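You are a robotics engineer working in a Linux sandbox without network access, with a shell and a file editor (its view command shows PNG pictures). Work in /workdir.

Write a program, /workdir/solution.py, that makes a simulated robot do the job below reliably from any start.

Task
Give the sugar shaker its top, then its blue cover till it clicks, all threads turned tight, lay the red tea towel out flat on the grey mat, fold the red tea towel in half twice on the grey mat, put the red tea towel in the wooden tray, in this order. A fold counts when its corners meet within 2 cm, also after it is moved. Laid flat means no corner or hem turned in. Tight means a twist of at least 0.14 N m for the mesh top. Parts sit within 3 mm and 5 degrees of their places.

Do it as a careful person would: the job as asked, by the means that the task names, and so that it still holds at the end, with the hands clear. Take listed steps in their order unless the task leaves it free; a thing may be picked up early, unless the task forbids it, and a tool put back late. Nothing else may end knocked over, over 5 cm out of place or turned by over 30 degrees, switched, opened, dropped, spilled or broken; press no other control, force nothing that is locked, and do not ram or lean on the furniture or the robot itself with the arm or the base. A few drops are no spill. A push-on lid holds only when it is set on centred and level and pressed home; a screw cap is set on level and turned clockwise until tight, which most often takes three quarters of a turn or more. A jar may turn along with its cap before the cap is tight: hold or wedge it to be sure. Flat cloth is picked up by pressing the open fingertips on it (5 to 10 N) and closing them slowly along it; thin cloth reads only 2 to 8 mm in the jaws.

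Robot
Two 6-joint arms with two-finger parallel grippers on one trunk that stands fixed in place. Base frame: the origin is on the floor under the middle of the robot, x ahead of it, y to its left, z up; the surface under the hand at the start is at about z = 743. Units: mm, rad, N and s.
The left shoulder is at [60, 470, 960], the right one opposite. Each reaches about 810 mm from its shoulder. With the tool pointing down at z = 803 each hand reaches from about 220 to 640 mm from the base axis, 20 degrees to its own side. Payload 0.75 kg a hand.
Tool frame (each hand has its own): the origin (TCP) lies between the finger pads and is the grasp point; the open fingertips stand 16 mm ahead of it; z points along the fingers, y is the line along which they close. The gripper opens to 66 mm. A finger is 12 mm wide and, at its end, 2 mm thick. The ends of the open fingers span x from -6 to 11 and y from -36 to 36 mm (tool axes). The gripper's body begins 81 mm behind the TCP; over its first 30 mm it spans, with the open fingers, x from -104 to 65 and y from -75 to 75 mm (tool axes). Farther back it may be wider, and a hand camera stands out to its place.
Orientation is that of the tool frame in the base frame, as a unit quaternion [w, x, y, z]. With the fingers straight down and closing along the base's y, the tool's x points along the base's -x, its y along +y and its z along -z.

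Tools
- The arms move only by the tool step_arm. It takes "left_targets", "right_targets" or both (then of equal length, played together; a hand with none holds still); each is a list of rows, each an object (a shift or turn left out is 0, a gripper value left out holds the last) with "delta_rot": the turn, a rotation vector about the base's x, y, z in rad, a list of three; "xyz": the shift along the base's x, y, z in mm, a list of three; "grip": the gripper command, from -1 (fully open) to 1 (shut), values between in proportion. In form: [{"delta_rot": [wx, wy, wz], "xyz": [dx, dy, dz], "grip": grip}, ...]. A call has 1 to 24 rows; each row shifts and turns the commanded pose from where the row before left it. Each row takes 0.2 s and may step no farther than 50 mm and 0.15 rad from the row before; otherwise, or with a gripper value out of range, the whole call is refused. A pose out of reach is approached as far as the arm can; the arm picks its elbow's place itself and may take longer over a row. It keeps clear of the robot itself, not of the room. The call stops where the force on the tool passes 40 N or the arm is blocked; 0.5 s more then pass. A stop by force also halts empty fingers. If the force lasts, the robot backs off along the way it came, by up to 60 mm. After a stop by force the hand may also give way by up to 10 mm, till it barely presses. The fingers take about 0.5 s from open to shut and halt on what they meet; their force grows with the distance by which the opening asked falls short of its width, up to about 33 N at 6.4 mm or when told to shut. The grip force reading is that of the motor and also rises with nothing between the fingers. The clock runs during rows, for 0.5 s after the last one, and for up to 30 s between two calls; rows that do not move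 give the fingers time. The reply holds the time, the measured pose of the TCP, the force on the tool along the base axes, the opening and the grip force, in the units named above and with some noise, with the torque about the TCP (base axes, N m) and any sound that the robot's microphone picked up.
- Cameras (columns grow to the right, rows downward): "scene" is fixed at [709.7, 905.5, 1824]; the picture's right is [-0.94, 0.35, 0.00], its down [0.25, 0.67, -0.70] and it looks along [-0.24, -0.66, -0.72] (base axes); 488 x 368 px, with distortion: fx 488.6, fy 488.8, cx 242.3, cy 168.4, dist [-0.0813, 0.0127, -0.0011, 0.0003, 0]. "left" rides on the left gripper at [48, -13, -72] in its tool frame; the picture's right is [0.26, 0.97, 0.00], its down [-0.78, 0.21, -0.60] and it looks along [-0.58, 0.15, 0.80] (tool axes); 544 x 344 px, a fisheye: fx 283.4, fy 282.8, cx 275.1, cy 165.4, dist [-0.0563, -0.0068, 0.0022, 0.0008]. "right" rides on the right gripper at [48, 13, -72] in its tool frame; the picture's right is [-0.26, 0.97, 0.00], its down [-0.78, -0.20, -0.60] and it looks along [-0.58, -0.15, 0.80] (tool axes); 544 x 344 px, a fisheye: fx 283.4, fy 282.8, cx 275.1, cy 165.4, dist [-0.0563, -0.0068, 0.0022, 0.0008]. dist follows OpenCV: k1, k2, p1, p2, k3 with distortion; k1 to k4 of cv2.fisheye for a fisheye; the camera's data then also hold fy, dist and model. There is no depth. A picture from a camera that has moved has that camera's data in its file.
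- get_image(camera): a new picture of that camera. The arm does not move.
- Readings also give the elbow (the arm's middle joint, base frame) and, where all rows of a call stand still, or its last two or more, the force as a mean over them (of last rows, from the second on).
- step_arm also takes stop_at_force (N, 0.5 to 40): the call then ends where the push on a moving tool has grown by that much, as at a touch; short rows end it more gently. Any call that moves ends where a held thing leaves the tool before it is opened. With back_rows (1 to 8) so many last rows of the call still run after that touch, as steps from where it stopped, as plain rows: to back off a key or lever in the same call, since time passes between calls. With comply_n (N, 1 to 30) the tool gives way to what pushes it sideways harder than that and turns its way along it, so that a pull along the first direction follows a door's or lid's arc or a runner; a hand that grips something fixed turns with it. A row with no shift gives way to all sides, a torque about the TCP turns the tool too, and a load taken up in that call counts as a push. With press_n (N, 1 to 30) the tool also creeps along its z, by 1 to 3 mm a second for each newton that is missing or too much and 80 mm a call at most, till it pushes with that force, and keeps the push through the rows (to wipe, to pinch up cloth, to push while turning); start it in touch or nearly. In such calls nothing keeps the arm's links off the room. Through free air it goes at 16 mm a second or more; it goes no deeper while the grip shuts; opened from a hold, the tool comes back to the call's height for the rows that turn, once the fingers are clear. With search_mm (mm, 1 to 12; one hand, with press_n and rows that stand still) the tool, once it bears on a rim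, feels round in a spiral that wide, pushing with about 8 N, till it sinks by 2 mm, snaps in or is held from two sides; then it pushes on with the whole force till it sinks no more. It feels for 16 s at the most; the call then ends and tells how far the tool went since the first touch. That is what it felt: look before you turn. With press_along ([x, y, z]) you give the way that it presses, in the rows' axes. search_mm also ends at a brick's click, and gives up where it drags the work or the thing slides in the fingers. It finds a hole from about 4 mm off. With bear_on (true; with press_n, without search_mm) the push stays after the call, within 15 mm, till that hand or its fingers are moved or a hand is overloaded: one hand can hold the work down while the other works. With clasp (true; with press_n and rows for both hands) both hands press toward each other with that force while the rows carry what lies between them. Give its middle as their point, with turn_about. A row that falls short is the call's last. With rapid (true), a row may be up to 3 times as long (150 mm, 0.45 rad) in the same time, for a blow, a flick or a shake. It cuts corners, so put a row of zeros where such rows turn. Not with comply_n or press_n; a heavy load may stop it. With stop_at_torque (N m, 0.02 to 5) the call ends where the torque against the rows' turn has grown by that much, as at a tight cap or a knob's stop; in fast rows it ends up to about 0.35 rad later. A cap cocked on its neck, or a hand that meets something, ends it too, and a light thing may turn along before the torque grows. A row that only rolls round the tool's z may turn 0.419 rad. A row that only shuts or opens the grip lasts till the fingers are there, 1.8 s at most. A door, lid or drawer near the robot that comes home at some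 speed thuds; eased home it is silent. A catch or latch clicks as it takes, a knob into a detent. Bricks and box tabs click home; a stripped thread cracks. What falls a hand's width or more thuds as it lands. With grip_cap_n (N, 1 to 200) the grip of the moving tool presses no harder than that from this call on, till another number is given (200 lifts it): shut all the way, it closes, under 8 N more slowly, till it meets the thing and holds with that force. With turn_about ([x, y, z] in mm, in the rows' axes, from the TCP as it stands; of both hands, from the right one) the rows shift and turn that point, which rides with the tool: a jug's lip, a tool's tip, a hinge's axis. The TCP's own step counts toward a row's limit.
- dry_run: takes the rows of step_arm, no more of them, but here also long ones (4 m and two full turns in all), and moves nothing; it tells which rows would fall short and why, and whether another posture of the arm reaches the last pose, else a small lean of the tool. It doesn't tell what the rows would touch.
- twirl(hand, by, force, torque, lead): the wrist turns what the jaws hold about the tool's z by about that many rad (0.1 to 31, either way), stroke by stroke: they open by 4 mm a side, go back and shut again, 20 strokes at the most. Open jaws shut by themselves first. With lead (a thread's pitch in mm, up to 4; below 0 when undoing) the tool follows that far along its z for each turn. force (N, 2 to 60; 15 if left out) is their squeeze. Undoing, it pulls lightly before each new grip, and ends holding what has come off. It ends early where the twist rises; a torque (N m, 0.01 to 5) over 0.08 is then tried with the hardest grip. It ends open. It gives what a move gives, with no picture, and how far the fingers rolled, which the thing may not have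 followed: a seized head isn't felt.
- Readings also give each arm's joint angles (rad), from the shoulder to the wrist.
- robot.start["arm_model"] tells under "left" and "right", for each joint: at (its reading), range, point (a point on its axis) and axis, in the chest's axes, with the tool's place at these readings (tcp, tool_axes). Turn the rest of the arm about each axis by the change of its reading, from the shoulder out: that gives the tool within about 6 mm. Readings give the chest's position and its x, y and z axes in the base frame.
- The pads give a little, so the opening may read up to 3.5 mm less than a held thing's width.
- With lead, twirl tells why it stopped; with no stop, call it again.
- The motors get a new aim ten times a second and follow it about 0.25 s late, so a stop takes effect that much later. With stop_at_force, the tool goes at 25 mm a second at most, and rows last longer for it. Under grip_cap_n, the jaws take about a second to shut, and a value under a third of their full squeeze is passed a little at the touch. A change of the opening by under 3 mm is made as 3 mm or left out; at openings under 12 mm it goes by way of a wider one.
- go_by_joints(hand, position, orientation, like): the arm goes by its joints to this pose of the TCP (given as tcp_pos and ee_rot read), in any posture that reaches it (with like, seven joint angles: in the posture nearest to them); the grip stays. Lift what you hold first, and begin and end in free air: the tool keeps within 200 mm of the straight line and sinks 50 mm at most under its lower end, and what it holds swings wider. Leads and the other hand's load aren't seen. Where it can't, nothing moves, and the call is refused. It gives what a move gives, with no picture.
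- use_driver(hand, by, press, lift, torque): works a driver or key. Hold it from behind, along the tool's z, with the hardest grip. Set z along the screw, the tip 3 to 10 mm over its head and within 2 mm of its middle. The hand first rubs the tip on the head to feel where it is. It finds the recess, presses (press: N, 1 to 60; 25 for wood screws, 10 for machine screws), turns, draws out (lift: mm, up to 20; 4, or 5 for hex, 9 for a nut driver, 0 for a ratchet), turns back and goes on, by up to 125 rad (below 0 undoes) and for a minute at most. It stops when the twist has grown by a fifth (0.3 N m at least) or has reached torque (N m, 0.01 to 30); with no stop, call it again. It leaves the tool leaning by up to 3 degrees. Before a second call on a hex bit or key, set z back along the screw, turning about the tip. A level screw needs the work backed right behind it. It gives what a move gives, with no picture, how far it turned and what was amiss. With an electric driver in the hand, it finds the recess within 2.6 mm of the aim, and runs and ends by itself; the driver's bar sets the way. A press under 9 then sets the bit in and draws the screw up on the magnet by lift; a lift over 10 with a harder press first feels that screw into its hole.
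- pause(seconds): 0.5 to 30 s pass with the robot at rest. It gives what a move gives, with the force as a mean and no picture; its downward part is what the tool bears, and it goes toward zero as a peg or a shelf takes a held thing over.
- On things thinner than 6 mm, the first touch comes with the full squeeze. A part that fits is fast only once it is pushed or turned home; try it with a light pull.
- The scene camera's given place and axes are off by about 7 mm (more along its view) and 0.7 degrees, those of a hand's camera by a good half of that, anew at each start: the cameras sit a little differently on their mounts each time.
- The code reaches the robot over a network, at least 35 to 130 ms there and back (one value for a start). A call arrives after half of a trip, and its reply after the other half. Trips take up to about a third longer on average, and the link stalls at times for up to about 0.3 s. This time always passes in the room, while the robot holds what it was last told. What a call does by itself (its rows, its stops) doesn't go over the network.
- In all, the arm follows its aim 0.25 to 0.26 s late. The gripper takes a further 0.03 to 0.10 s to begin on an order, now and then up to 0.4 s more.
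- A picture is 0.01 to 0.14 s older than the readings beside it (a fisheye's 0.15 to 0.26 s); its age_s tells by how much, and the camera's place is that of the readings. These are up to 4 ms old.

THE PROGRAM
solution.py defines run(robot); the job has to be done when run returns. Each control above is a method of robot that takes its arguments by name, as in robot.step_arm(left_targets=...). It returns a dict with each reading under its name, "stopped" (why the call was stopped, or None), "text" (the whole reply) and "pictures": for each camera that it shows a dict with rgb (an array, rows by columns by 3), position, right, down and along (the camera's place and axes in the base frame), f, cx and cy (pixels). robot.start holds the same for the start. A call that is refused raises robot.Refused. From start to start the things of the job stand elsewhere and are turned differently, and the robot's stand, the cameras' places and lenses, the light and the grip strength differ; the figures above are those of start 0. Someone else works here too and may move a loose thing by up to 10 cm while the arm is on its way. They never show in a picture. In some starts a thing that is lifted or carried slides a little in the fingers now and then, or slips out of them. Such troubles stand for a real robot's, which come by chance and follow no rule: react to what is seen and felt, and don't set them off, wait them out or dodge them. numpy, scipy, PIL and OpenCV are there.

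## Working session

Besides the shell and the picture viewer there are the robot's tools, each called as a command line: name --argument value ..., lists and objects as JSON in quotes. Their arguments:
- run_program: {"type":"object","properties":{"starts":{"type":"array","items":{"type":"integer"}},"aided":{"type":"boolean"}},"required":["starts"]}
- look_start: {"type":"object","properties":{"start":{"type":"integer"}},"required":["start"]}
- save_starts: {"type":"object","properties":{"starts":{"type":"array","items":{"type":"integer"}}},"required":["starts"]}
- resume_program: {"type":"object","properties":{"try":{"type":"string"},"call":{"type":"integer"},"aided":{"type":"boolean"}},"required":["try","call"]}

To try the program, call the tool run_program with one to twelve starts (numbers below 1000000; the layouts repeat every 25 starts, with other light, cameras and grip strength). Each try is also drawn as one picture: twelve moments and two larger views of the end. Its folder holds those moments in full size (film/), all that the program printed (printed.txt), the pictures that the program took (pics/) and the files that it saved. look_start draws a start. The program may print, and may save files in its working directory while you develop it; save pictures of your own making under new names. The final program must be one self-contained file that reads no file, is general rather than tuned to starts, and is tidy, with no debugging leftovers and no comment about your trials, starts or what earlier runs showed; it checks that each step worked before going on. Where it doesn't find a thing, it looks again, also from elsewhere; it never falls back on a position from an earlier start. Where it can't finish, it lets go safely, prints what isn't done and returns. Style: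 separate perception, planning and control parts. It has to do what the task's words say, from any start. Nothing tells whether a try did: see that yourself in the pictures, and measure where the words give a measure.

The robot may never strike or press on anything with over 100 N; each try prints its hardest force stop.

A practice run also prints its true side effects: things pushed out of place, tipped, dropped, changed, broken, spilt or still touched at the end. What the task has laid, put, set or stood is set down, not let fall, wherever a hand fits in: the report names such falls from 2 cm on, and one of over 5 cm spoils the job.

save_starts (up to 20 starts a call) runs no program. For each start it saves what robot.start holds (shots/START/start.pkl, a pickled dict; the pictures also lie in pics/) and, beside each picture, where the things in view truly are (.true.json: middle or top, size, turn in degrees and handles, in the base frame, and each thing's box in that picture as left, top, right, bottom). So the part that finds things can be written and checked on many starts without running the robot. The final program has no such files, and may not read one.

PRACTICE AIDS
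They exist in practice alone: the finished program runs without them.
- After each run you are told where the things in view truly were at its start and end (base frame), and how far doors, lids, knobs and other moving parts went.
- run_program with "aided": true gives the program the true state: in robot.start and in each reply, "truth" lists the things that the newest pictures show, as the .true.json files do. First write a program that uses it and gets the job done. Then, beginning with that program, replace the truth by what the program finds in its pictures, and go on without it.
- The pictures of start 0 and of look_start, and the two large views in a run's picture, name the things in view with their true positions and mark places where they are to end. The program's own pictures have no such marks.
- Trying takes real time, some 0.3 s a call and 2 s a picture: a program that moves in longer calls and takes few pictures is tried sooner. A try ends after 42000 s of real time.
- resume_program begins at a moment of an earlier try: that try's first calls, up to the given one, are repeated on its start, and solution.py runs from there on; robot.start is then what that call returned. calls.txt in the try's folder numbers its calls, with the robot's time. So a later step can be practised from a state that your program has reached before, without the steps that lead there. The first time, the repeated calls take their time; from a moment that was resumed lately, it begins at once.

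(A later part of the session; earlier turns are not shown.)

```bash
cd /workdir && wc -l src/*.py && cp -r src dev/src_v14 && cat src/74_fold.py
```

```text
   162 src/00_head.py
   272 src/10_camera.py
   222 src/20_cloth_vision.py
   159 src/30_part_vision.py
   241 src/50_control.py
   108 src/60_setup.py
   429 src/65_shaker.py
    94 src/68_cloth.py
   399 src/70_spread.py
   207 src/74_fold.py
    21 src/90_run.py
  2314 total


# ======================================================================================
# Planning: folding the towel and putting it away
# ======================================================================================

PACKET_SIZE = np.array([136.0, 203.0])
HEM_INSET = 13.0
CREASE_DEPTH = 22.0
SWING_LEAN = 0.5
WIDEST_STACK = 15.5
HIGHEST_LUMP = 4.5

# The first fold, as legs of places ahead of the towel's middle, heights, and tilts of the left and the right hand; the hems
# come down at a flat angle, so that they trail.
DRAPE = (((10, 165, 0, 0), (135, 155, 0.45, 0.3)),
         ((122, 129, 0.4, 0.25), (60, 110, 0.15, 0), (5, 82, 0, 0), (-35, 50, 0.2, 0), (-80, 18, 0.4, 0)))
DRAPE_END = (-100, 8, 0.4, 0)

# The second fold, as legs of angles round the crease's middle (degrees), heights, and reaches beyond its half length.
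SWING = (((-90, 60, -3), (-88, 135, -3), (-60, 140, -3), (-25, 130, -3)),
         ((10, 105, -3), (45, 72, 2), (65, 55, 6), (77, 45, 9), (88.5, 32, 12)))
SWING_END = (88.6, 10, 14)

# The way of the packet's folded corner in the tray's frame, as legs of places and courses (degrees); the packet trails
# behind it and so turns along the tray.
SLED = (((-65, 150, 70, -98), (-68, -30, 70, -92)),
        ((-52, -97, 70, -80), (0, -113, 62, -62), (37, -93, 48, -46), (56, -68, 25, -38)))
SLED_END = (66, -56, 8, -34)


def tilted(azimuth, tilt, lean=0.0):
    """A tool's axes that close across the azimuth, lean toward it and are tilted to its left."""
    return turn(tilt * level_direction(azimuth)) @ tool_pose(np.zeros(3), azimuth, lean)[:3, :3]


def gripping(arm, tip, azimuth, tilt=0.0, least_lean=0.0):
    """The tilted pose with the fingertips at a point that leans no more than the reach asks."""
    for lean in np.arange(least_lean, 1.2, 0.05):
        pose = tip_pose(tip, tilted(azimuth, tilt, lean))
        if arm.reaches(pose) and arm.reaches(shifted(pose, 20 * UP)):
            return pose
    raise Failure("the towel lies out of reach")


def release_crease(rig, hand, outward):
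    arm = rig.arms[hand]
    rig.hold_still([hand], [grip_for(arm.opening + 12)])
    rig.move({hand: arm.leaned(arm.tip + 70 * UP + 25 * outward, arm.pose)}, speed=80.0)


def fold_lengthwise(rig, corners):
    """Lifts the flat towel by the middles of its short hems and lays it down doubled; the hands keep hold."""
    place, poses = towel_place(rig), {}
    leans = {"left": 0.0, "right": SWING_LEAN}
    for hand, arm in rig.arms.items():
        far, near = corners[1, hand].tip, corners[-1, hand].tip
        azimuth = heading(far - near) - np.pi / 2
        middle = at_height((far + near) / 2, MAT_Z + 2) + SIDE[hand] * HEM_INSET * level_direction(azimuth)
        poses[hand] = gripping(arm, middle, azimuth, 0.0, leans[hand])
    rig.move({"right": [shifted(tool_pose(poses["right"][:3, 3], azimuth), 120 * UP) for azimuth in (0.0, -np.pi / 2)]})
    if not pinch(rig, poses, 46.0):
        raise Failure("the fingers closed without the towel")
    span = length(rig.arms["left"].tip - rig.arms["right"].tip)
    shift = np.clip(rig.calibration.mat[1] - 50, -135.0, -20.0) - place[1, 3]

    def station(x, height, *tilts):
        return {hand: gripping(rig.arms[hand], carry(place, [x, shift + SIDE[hand] * span / 2, height]),
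                               heading(-place[:3, 1]), tilt, leans[hand]) for hand, tilt in zip(HANDS, tilts)}

    hanging_up, laying = ([station(*point) for point in leg] for leg in DRAPE)
    carry_cloth(rig, through(lifted(rig, HANDS, 58.0), *hanging_up), HANDS, speed=120.0, rest=3)
    carry_cloth(rig, through(*laying), HANDS, speed=100.0)
    rig.settle(station(*DRAPE_END), speed=80.0, tolerance=3.0)


def pin_end(rig, pivot, radius):
    """Holds the strip's left end down by its hem, near its free corners; gives the strip's half length at them."""
    arm, (across, along) = rig.arms["left"], pivot[:3, :2].T
    expected = carry(pivot, [PACKET_SIZE[0] + 10, radius + HEM_INSET, 0.0])
    corner = ClothMap(look_down(rig, {arm.hand: expected - 30 * across}, 190.0)).corner(expected, -across - along)
    miss = (corner.tip - expected[:2]) @ pivot[:2, :2]
    if not -4.5 < miss[0] < 6 or abs(miss[1]) > 20:
        raise Failure("the first fold did not come out square")
    pose = gripping(arm, at_height(corner.tip, MAT_Z + 6) - 28 * across - 12 * along, heading(-along) - 0.4, 0.0, 0.7)
    rig.move({arm.hand: shifted(pose, 50 * UP)}, grip=SHUT)
    rig.settle({arm.hand: shifted(pose, 12 * UP)}, tolerance=2.0, speed=100.0)
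    rig.move({arm.hand: pose}, speed=50.0)
    rig.hold_still([arm.hand], [None] * 3, press_n=4.0, press_along=DOWN, bear_on=True)
    return radius + miss[1] - 2


def fold_across(rig):
    """Swings the right end of the crease round the crease's middle onto its left end; gives the packet's frame."""
    arm = rig.arms["right"]
    start, goal = (at_height(rig.arms[hand].tip, MAT_Z) for hand in ("right", "left"))
    pivot = frame((start + goal) / 2, turn((heading(goal - start) - np.pi / 2) * UP))
    pivot = shifted(pivot, -CREASE_DEPTH * pivot[:3, 0])
    radius = length(goal - start) / 2
    release_crease(rig, "left", -pivot[:3, 0])
    radii = [radius, pin_end(rig, pivot, radius)]

    def station(angle, height, beyond):
        azimuth = heading(pivot[:3, 0]) + np.radians(angle)
        side, reach = np.clip(-(angle + 40) / 45, -1, 1), np.interp(angle, (0, 75), radii) + beyond
        tip = (pivot[:3, 3] + np.sqrt(reach ** 2 - height ** 2) * level_direction(azimuth)
               + side * CREASE_DEPTH * level_direction(azimuth + np.pi / 2) + height * UP)
        return {arm.hand: gripping(arm, tip, azimuth, -0.4 * np.clip(angle / 60, 0, 1), SWING_LEAN)}

    for leg in SWING:
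        carry_cloth(rig, through(*[station(*point) for point in leg]), [arm.hand], speed=110.0)
    pin = rig.arms["left"].pose
    rig.move({"left": [shifted(pin, up * UP + left * LEFT) for up, left in ((5, 0), (15, 15), (50, 70))]}, speed=100.0)
    rig.settle(station(*SWING_END), tolerance=2.0, speed=50.0)
    release_crease(rig, arm.hand, -pivot[:3, 0])
    retire(rig, ["left"])
    return pivot @ frame([*PACKET_SIZE / 2, 0.0])


def inspect_packet(rig, place, phase, highest_lump=HIGHEST_LUMP):
    """The twice folded towel's corners, from the folded one to the stack of the free ones at the frame's far left."""
    whole = survey(rig, place, {"right": (0, 60)}, {"right": (0, -60)})
    corners = sorted(whole.corners().values(), key=lambda corner: corner.tip @ place[:2, :2] @ PACKET_SIZE)
    tips, stack = np.array([corner.tip for corner in corners]), corners[-1]
    if np.any(np.abs(np.sort(length(tips[:3] - stack.tip)) - [*PACKET_SIZE, length(PACKET_SIZE)]) > [30, 30, 55]):
        raise Failure("the folded towel does not lie square")
    z = place[2, 3] + 7
    cloth = ClothMap(look_down(rig, {nearest_hand(rig, stack.tip): stack.tip + 28 * stack.inward}, 170.0, 0.0, 0.1), z)
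    free = stacked_tips(cloth, cloth.corner(stack.tip, stack.inward), z + 2, phase)
    if length(free[:, None] - free).max() > WIDEST_STACK:
        raise Failure("the folded towel's corners do not meet")
    if lump_height(whole.cameras + cloth.cameras, tips, place[2, 3]) > highest_lump:
        raise Failure("the folded towel bulges as over a corner that is turned in")
    retire(rig, ["left"])
    return tips


def find_tray(rig, hint=None):
    """The tray's frame, from close by."""
    hand = "right"
    tray = spot_tray([rig.look("scene")], 5.0) if hint is None else hint
    targets = [] if tray is None else [tray[:3, 3]]
    for target in targets + [np.array([x, -450.0, TABLE_Z]) for x in (420.0, 600.0)]:
        for _ in range(3):
            tray = spot_tray(look_twice(rig, hand, target, 330.0), 3.0)
            if tray is None:
                break
            if length((tray[:3, 3] - target)[:2]) < 45:
                return tray
            target = tray[:3, 3]
    raise Failure("the wooden tray was not found")


def shovel_corner(rig, arm, tip, inward):
    """Pushes one finger under a folded corner and clamps all its layers on that finger."""
    hand, shares = arm.hand, np.linspace(0, 1, 11)
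    openings, poses = 44.0 - 40.0 * shares, []
    for share, opening in zip(shares, openings):
        pose = gripping(arm, at_height(tip, MAT_Z + 1) + (37 * share - 5) * inward, heading(inward) - np.pi / 2, 0.2 + 0.3 * share ** 2)
        poses.append(shifted(pose, opening / 2 * pose[:3, 1]))
    rig.move({hand: shifted(poses[0], 50 * UP)}, grip=grip_for(openings[0]))
    rig.settle({hand: shifted(poses[0], 14 * UP)}, tolerance=2.0, speed=120.0)
    rig.move({hand: poses[0]}, speed=60.0)
    rig.hold_still([hand], [None] * 3, press_n=6.0, press_along=DOWN)
    rows = [{"xyz": (after - before)[:3, 3].tolist(), "delta_rot": turn_vector(after[:3, :3] @ before[:3, :3].T).tolist(),
             "grip": grip_for(opening)} for before, after, opening in zip(poses, poses[1:], openings[1:])]
    press_through(rig, {hand: rows + [{"xyz": [0.0, 0.0, 0.0], "grip": SHUT}] * 2}, 6.0)
    rig.hold_still([hand], [None, None])


def put_in_tray(rig, tips):
    """Takes the packet by its folded corner and draws it over the tray's rim; gives the tray's frame."""
    arm, tray = rig.arms["right"], find_tray(rig)
    shovel_corner(rig, arm, tips[0], level_direction(heading(tips[-1] - tips[0])))
    if not holds_cloth(arm):
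        raise Failure("the fingers did not get the corner of the folded towel")

    def station(x, y, height, course):
        return {arm.hand: arm.leaned(carry(tray, [x, y, height]), tilted(heading(tray[:3, 0]) + np.radians(course + 90), 0.5))}

    carry_cloth(rig, {arm.hand: shifted(arm.pose, 40 * UP - 20 * LEFT)}, [arm.hand], speed=110.0)
    for leg in SLED:
        carry_cloth(rig, through(*[station(*point) for point in leg]), [arm.hand], speed=110.0)
    rig.settle(station(*SLED_END), tolerance=3.0, speed=50.0)
    outward = tray[:3, :3] @ level_direction(np.radians(SLED_END[3]))
    rig.move({arm.hand: shifted(arm.pose, 8 * UP + 4 * outward)}, speed=15.0, grip=grip_for(36.0), rest=1)
    rig.move({arm.hand: [arm.leaned(arm.tip + shift, arm.pose) for shift in (8 * UP + 12 * outward, 80 * UP + 25 * outward)]},
             speed=80.0)
    return tray


def check_tray(rig, tray, phase):
    """Looks whether the packet lies square and within the tray's rim."""
    tray = find_tray(rig, tray)
    tips = inspect_packet(rig, tray @ frame(np.zeros(3), turn(np.pi / 2 * UP)), phase, 2 * HIGHEST_LUMP)
    tips = (tips - tray[:2, 3]) @ tray[:2, :2]
    if np.any(np.abs(tips) > TRAY_SIZE / 2 + 18) or length(tips.mean(0)) > 58:
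        raise Failure("the folded towel does not lie within the tray")


def fold_and_store(rig):
    cloth = spread_towel(rig)
    corners = cloth.corners()
    phase = plaid_phase(cloth, corners[-1, "right"], MAT_Z + 2)[0]
    fold_lengthwise(rig, corners)
    tips = inspect_packet(rig, fold_across(rig), phase)
    check_tray(rig, put_in_tray(rig, tips), phase)
```

```bash
cd /workdir && cat src/20_cloth_vision.py
```

```text
# ======================================================================================
# Perception: the towel
# ======================================================================================

def redness(camera):
    """How far each pixel's hue lies toward the towel's red; about 0 for the table, the mat and the wood."""
    red, green, blue = np.log(cv2.GaussianBlur(camera.rgb, (0, 0), 0.7) + 10.0).transpose(2, 0, 1)
    hue = red + blue - 2 * green
    plain = (np.abs(hue) < 0.09) & (green > np.log(80.0))
    hue = hue - (np.median(hue[plain]) if plain.any() else 0.0)
    return np.where((red > green + 0.05) & (red > np.log(45.0)), hue, 0.0).astype(np.float32)


Corner = collections.namedtuple("Corner", "tip inward bluntness")


class ClothMap:
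    """The towel's footprint; nearer cameras count far more."""

    STEP = 1.5

    def __init__(self, cameras, z=MAT_Z + 2):
        self.cameras, self.grid = cameras, Grid(TABLE_AREA, self.STEP)
        points = np.dstack([self.grid.xy, np.full(self.grid.xy.shape[:2], z)])
        votes = np.zeros(points.shape[:2])
        for camera in cameras:
            pixels, nearness = camera.project(points), (200 / length(points - camera.position)) ** 6
            valid, hue = camera.sees(pixels), sample(redness(camera), pixels)
            red = cv2.morphologyEx((hue > 0.1).astype(np.uint8), cv2.MORPH_OPEN, disc(1)) & valid
            cloth = cv2.morphologyEx(red, cv2.MORPH_CLOSE, disc(20))
            votes += cv2.erode(valid.astype(np.uint8), disc(3)) * nearness * (2.0 * cloth - 1)
        contours = cv2.findContours((votes > 0).astype(np.uint8), cv2.RETR_EXTERNAL, cv2.CHAIN_APPROX_NONE)[0]
        if not contours:
            raise Failure("the red towel is not in sight")
        contour = max(contours, key=cv2.contourArea)
        self.mask = cv2.drawContours(np.zeros(votes.shape, np.uint8), [contour], 0, 1, -1)
        beside_bare = cv2.dilate((votes < 0).astype(np.uint8), disc(2))[contour[:, 0, 1], contour[:, 0, 0]] > 0
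        self.outline = self.grid.place(contour[beside_bare, 0])
        self.share = self.mask.sum() * self.STEP ** 2 / TOWEL_SIZE.prod()
        self.depths = cv2.distanceTransform(self.mask, cv2.DIST_L2, 5) * self.STEP

    @property
    def centre(self):
        return self.grid.xy[self.mask > 0].mean(0)

    def depth(self, points):
        """How far inside the footprint these points lie."""
        return sample(self.depths, self.grid.cell(points))

    def dent(self, place, size):
        """How far the outline reaches into a rectangle at the most."""
        inside = np.abs((self.outline - place[:2, 3]) @ place[:2, :2])
        return np.min(size / 2 - inside, axis=1).max()

    def corner(self, near, inward, within=70.0):
        """The outline's tip near a point, the direction that halves it, and how much it lacks of a square corner."""
        close = self.outline[length(self.outline - near[:2]) < within]
        if len(close) < 20:
            raise Failure("a corner of the towel is not where it was expected")
        inward = unit(inward[:2])
        for _ in range(3):
            reach = close @ inward
            tip = close[reach < reach.min() + 2].mean(0)
            offsets = self.outline - tip
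            ring, side = np.abs(length(offsets) - 50) < 25, offsets @ [-inward[1], inward[0]]
            hems = [offsets[ring & (sign * side > 0)].astype(np.float32) for sign in (1, -1)]
            if min(map(len, hems)) < 10:
                break
            lines = np.array([cv2.fitLine(hem, cv2.DIST_HUBER, 0, 0.01, 0.01).reshape(2, 2) for hem in hems])
            inward = unit(np.sign(np.sum(lines[:, 0] * lines[:, 1], 1)) @ lines[:, 0] + 0.01 * inward)
        reach = close @ inward
        return Corner(tip, inward, np.ptp(close[reach < reach.min() + 6] @ [-inward[1], inward[0]]) / 2 - 6)

    def corners(self):
        """The four corners, by end (1 is far from the robot, -1 near) and by the hand on whose side they lie."""
        box = cv2.boxPoints(cv2.minAreaRect(self.grid.xy[self.mask > 0].astype(np.float32)))
        corners = {}
        for end, hand in itertools.product((1, -1), HANDS):
            index = np.argmax((box - box.mean(0)) @ [end / np.ptp(box[:, 0]), SIDE[hand] / np.ptp(box[:, 1])])
            sides = unit(box[[index - 1, index - 3]] - box[index])
            nearest = self.outline[np.argmin(length(self.outline - box[index]))]
            corners[end, hand] = self.corner(nearest, sides.sum(0), 70.0)
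        return corners


def fit_rectangle(corners, size):
    """The frame of the rectangle of this size that fits four corners best, and how far one lies off its place at the most."""
    tips = np.array([at_height(corner.tip, MAT_Z) for corner in corners.values()])
    ideal = np.array([[end * size[0] / 2, SIDE[hand] * size[1] / 2, 0.0] for end, hand in corners])
    place = frame(tips.mean(0), turn(np.arctan2(np.cross(ideal, tips)[:, 2].sum(), np.sum(ideal * tips)) * UP))
    return place, length(carry(place, ideal) - tips).max()


def side_lengths(corners):
    """Of four corners: the lengths of the two sides that lead away from the robot, and of the two others."""
    return (np.array([length(corners[1, hand].tip - corners[-1, hand].tip) for hand in HANDS]),
            np.array([length(corners[end, "left"].tip - corners[end, "right"].tip) for end in (1, -1)]))


def stripes_along(camera, start, end, inward):
    """The share of the pattern's contrast, in a band inside a hem, that stays the same along that hem."""
    shade, best = np.log(camera.rgb[..., 1] + 10), 0.0
    for slant in np.linspace(-12, 12, 7):
        line = np.linspace(start - slant * inward, end + slant * inward, 60)
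        band = line[:, None] + np.arange(8.0, 66.0, 2.0)[:, None] * inward
        pixels = camera.project(np.dstack([band, np.full(band.shape[:2], MAT_Z + 5)]))
        values, valid = sample(shade, pixels), camera.sees(pixels)
        if valid.mean() > 0.5:
            values = (values - values[valid].mean()) * valid
            best = max(best, np.var(values.mean(0)) / (np.var(values) + 1e-9) / valid.mean())
    return best


def plaid_phase(cloth, corner, z):
    """How far a crossing of the plaid's stripes lies from a corner's tip along both hems, and the stripes' directions."""
    camera = min(cloth.cameras, key=lambda camera: length(camera.position[:2] - corner.tip))
    depths, fits = np.mgrid[14.0:92.0, 14.0:92.0].reshape(2, -1).T, []
    angles = 2 * np.pi * depths / PLAID_PERIOD
    waves = np.c_[np.sin(angles), np.cos(angles), np.ones(len(depths))]
    for twist in np.radians(np.arange(-16, 17, 2)):
        axes = turn((heading(corner.inward) - np.pi / 4 + twist) * UP)[:, :2].T
        pixels = camera.project(at_height(corner.tip, z) + depths[None] @ axes)
        red, green, _ = np.log(sample(camera.rgb, pixels)[0] + 10).T
        weights = camera.sees(pixels)[0] * np.exp(-(length(depths - 42) / 42) ** 2)
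        terms = np.linalg.lstsq(waves * weights[:, None], (green - red) * weights, rcond=None)[0]
        misfit = length((waves @ terms - green + red) * weights) / (length(weights) + 1e-9)
        fits.append((misfit, np.arctan2(terms[:2], terms[2:4]) * PLAID_PERIOD / (2 * np.pi), axes[:, :2]))
    return min(fits, key=lambda fit: fit[0])[1:]


def stacked_tips(cloth, stack, z, top_phase):
    """The corners that show in a stack from above: the uppermost by its plaid, and those that stick out under it."""
    phase, axes = plaid_phase(cloth, stack, z)
    close = cloth.outline[length(cloth.outline - stack.tip) < 50]
    return np.array([stack.tip + ((phase - top_phase + 11) % PLAID_PERIOD - 11) @ axes]
                    + [close[np.argmin(close @ level_direction(heading(stack.inward) + side)[:2])] for side in (-0.4, 0, 0.4)])


def relief(cameras, points):
    """How high the plaid lies over a raster of points: where its pictures from several places agree best."""
    def blurred(values, width):
        return cv2.GaussianBlur(values.astype(np.float32), (0, 0), width)

    shades = [blurred(np.log((camera.rgb[..., 0] + 10) / (camera.rgb[..., 1] + 10)), 0.7) for camera in cameras]
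    heights, scores = np.arange(-6.0, 32.0), []
    for height in heights:
        views = []
        for camera, shade in zip(cameras, shades):
            pixels = camera.project(points + height * UP)
            values, valid = sample(shade, pixels), camera.sees(pixels)
            views.append(((values - blurred(values * valid, 3) / (blurred(valid, 3) + 1e-3)) * valid, valid))
        sums = np.sum([(blurred(one * two, 5), np.sqrt(blurred(one ** 2 * in_two, 5) * blurred(two ** 2 * in_one, 5)))
                       for (one, in_one), (two, in_two) in itertools.combinations(views, 2)], axis=0)
        scores.append((sums[0] / (sums[1] + 1e-4)).ravel())
    return heights[0] + peak_offsets(np.transpose(scores))[0].reshape(points.shape[:2])


def lump_height(cameras, tips, z):
    """How far a packet bulges on average near the last of its four tips, as it does over a corner that is turned in."""
    hems = unit(sorted(tips[1:3] - tips[3], key=length))
    points = at_height(tips[3], z) + np.mgrid[0:120:1.5, 0:120:1.5].transpose(1, 2, 0) @ np.pad(hems, ((0, 0), (0, 1)))
    heights = relief(cameras, points)[4:, 4:]
    return heights[:66, :46].mean() - np.percentile(heights, 25)


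def lowest_tip(camera, grip):
    """A guess at the lowest point of the towel that hangs from the grip and its width just above, or None."""
    step, across = 1.5, unit(np.cross(grip - camera.position, UP))
    drop, side = np.meshgrid(np.arange(0.0, grip[2] - MAT_Z, step), np.arange(-180.0, 180.0, step), indexing="ij")
    points = grip + side[..., None] * across - drop[..., None] * UP
    pixels = camera.project(points)
    valid = camera.sees(pixels)
    red = cv2.morphologyEx((valid & (sample(redness(camera), pixels) > 0.1)).astype(np.uint8), cv2.MORPH_OPEN,
                           np.ones((3, 1), np.uint8))
    _, labels, stats, _ = cv2.connectedComponentsWithStats(cv2.morphologyEx(red, cv2.MORPH_CLOSE, disc(5)))
    towel = (labels > 0) & (stats[labels, cv2.CC_STAT_AREA] > 400)
    if not towel.any():
        return None
    rows, columns = np.nonzero(towel)
    row, column = rows.max(), int(np.median(columns[rows >= rows.max() - 1]))
    if row + 5 > len(valid) or not valid[row:row + 5, max(column - 4, 0):column + 5].all():
        return None
    _, parts = cv2.connectedComponents(towel[max(row - 17, 0):row + 1].astype(np.uint8))
    own = parts[-1][towel[row]][0]
    return points[row, column], step * np.sum(parts[0] == own)


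def meeting_point(eyes, guesses):
    """The point nearest to the lines of sight from the eyes through the guesses, as low as the lowest line passes."""
    eyes, guesses = np.array(eyes), np.array(guesses)
    rays, distances = unit(guesses - eyes), length(guesses - eyes)
    weights = (np.eye(3) - 0.999 * rays[:, :, None] * rays[:, None]) / distances[:, None, None] ** 2
    point = np.linalg.solve(weights.sum(0), np.einsum("nij,nj->i", weights, guesses))
    return at_height(point, np.min(eyes[:, 2] + rays[:, 2] * length(point - eyes)))


def sheet_heading(headings, widths):
    """The heading of an upright sheet that looks this wide along these headings."""
    candidates = np.radians(np.arange(0.0, 180.0, 3.0))
    shown = np.abs(np.sin(np.array(headings) - candidates[:, None]))
    return candidates[np.argmax(shown @ widths / length(shown))]


# ======================================================================================
# Perception: the tray
# ======================================================================================

def spot_tray(cameras, step):
    """The frame of the middle of the tray's floor, with x along its length, or None."""
    grid = Grid(TABLE_AREA, step)
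    votes = np.zeros(grid.xy.shape[:2])
    for camera in cameras:
        colours, valid = grid.view(camera, TRAY_RIM_Z)
        red, green, blue = np.log((colours + 5) / table_white(camera)).transpose(2, 0, 1)
        wood = (green - blue > 0.15) & (red - green > 0.05) & (red - green < 1.5 * (green - blue)) & (red > -1.5)
        red_cloth = ((red + blue - 2 * green > 0.2) & (red - green > 0.3)).astype(np.uint8)
        covered = cv2.morphologyEx(cv2.morphologyEx(red_cloth, cv2.MORPH_OPEN, disc(1)), cv2.MORPH_CLOSE, disc(13 / step))
        votes += valid * np.where(covered, 0.3, 2.0 * wood - 1)
    votes = np.clip(votes, -1, 1)
    x, y, angle, score = best_rectangle(grid, votes, -votes, TRAY_SIZE, 15.0, np.radians(np.arange(-44, 45, 2)))
    return frame([x, y, TRAY_FLOOR_Z], turn(angle * UP)) if score > 0.4 else None
```

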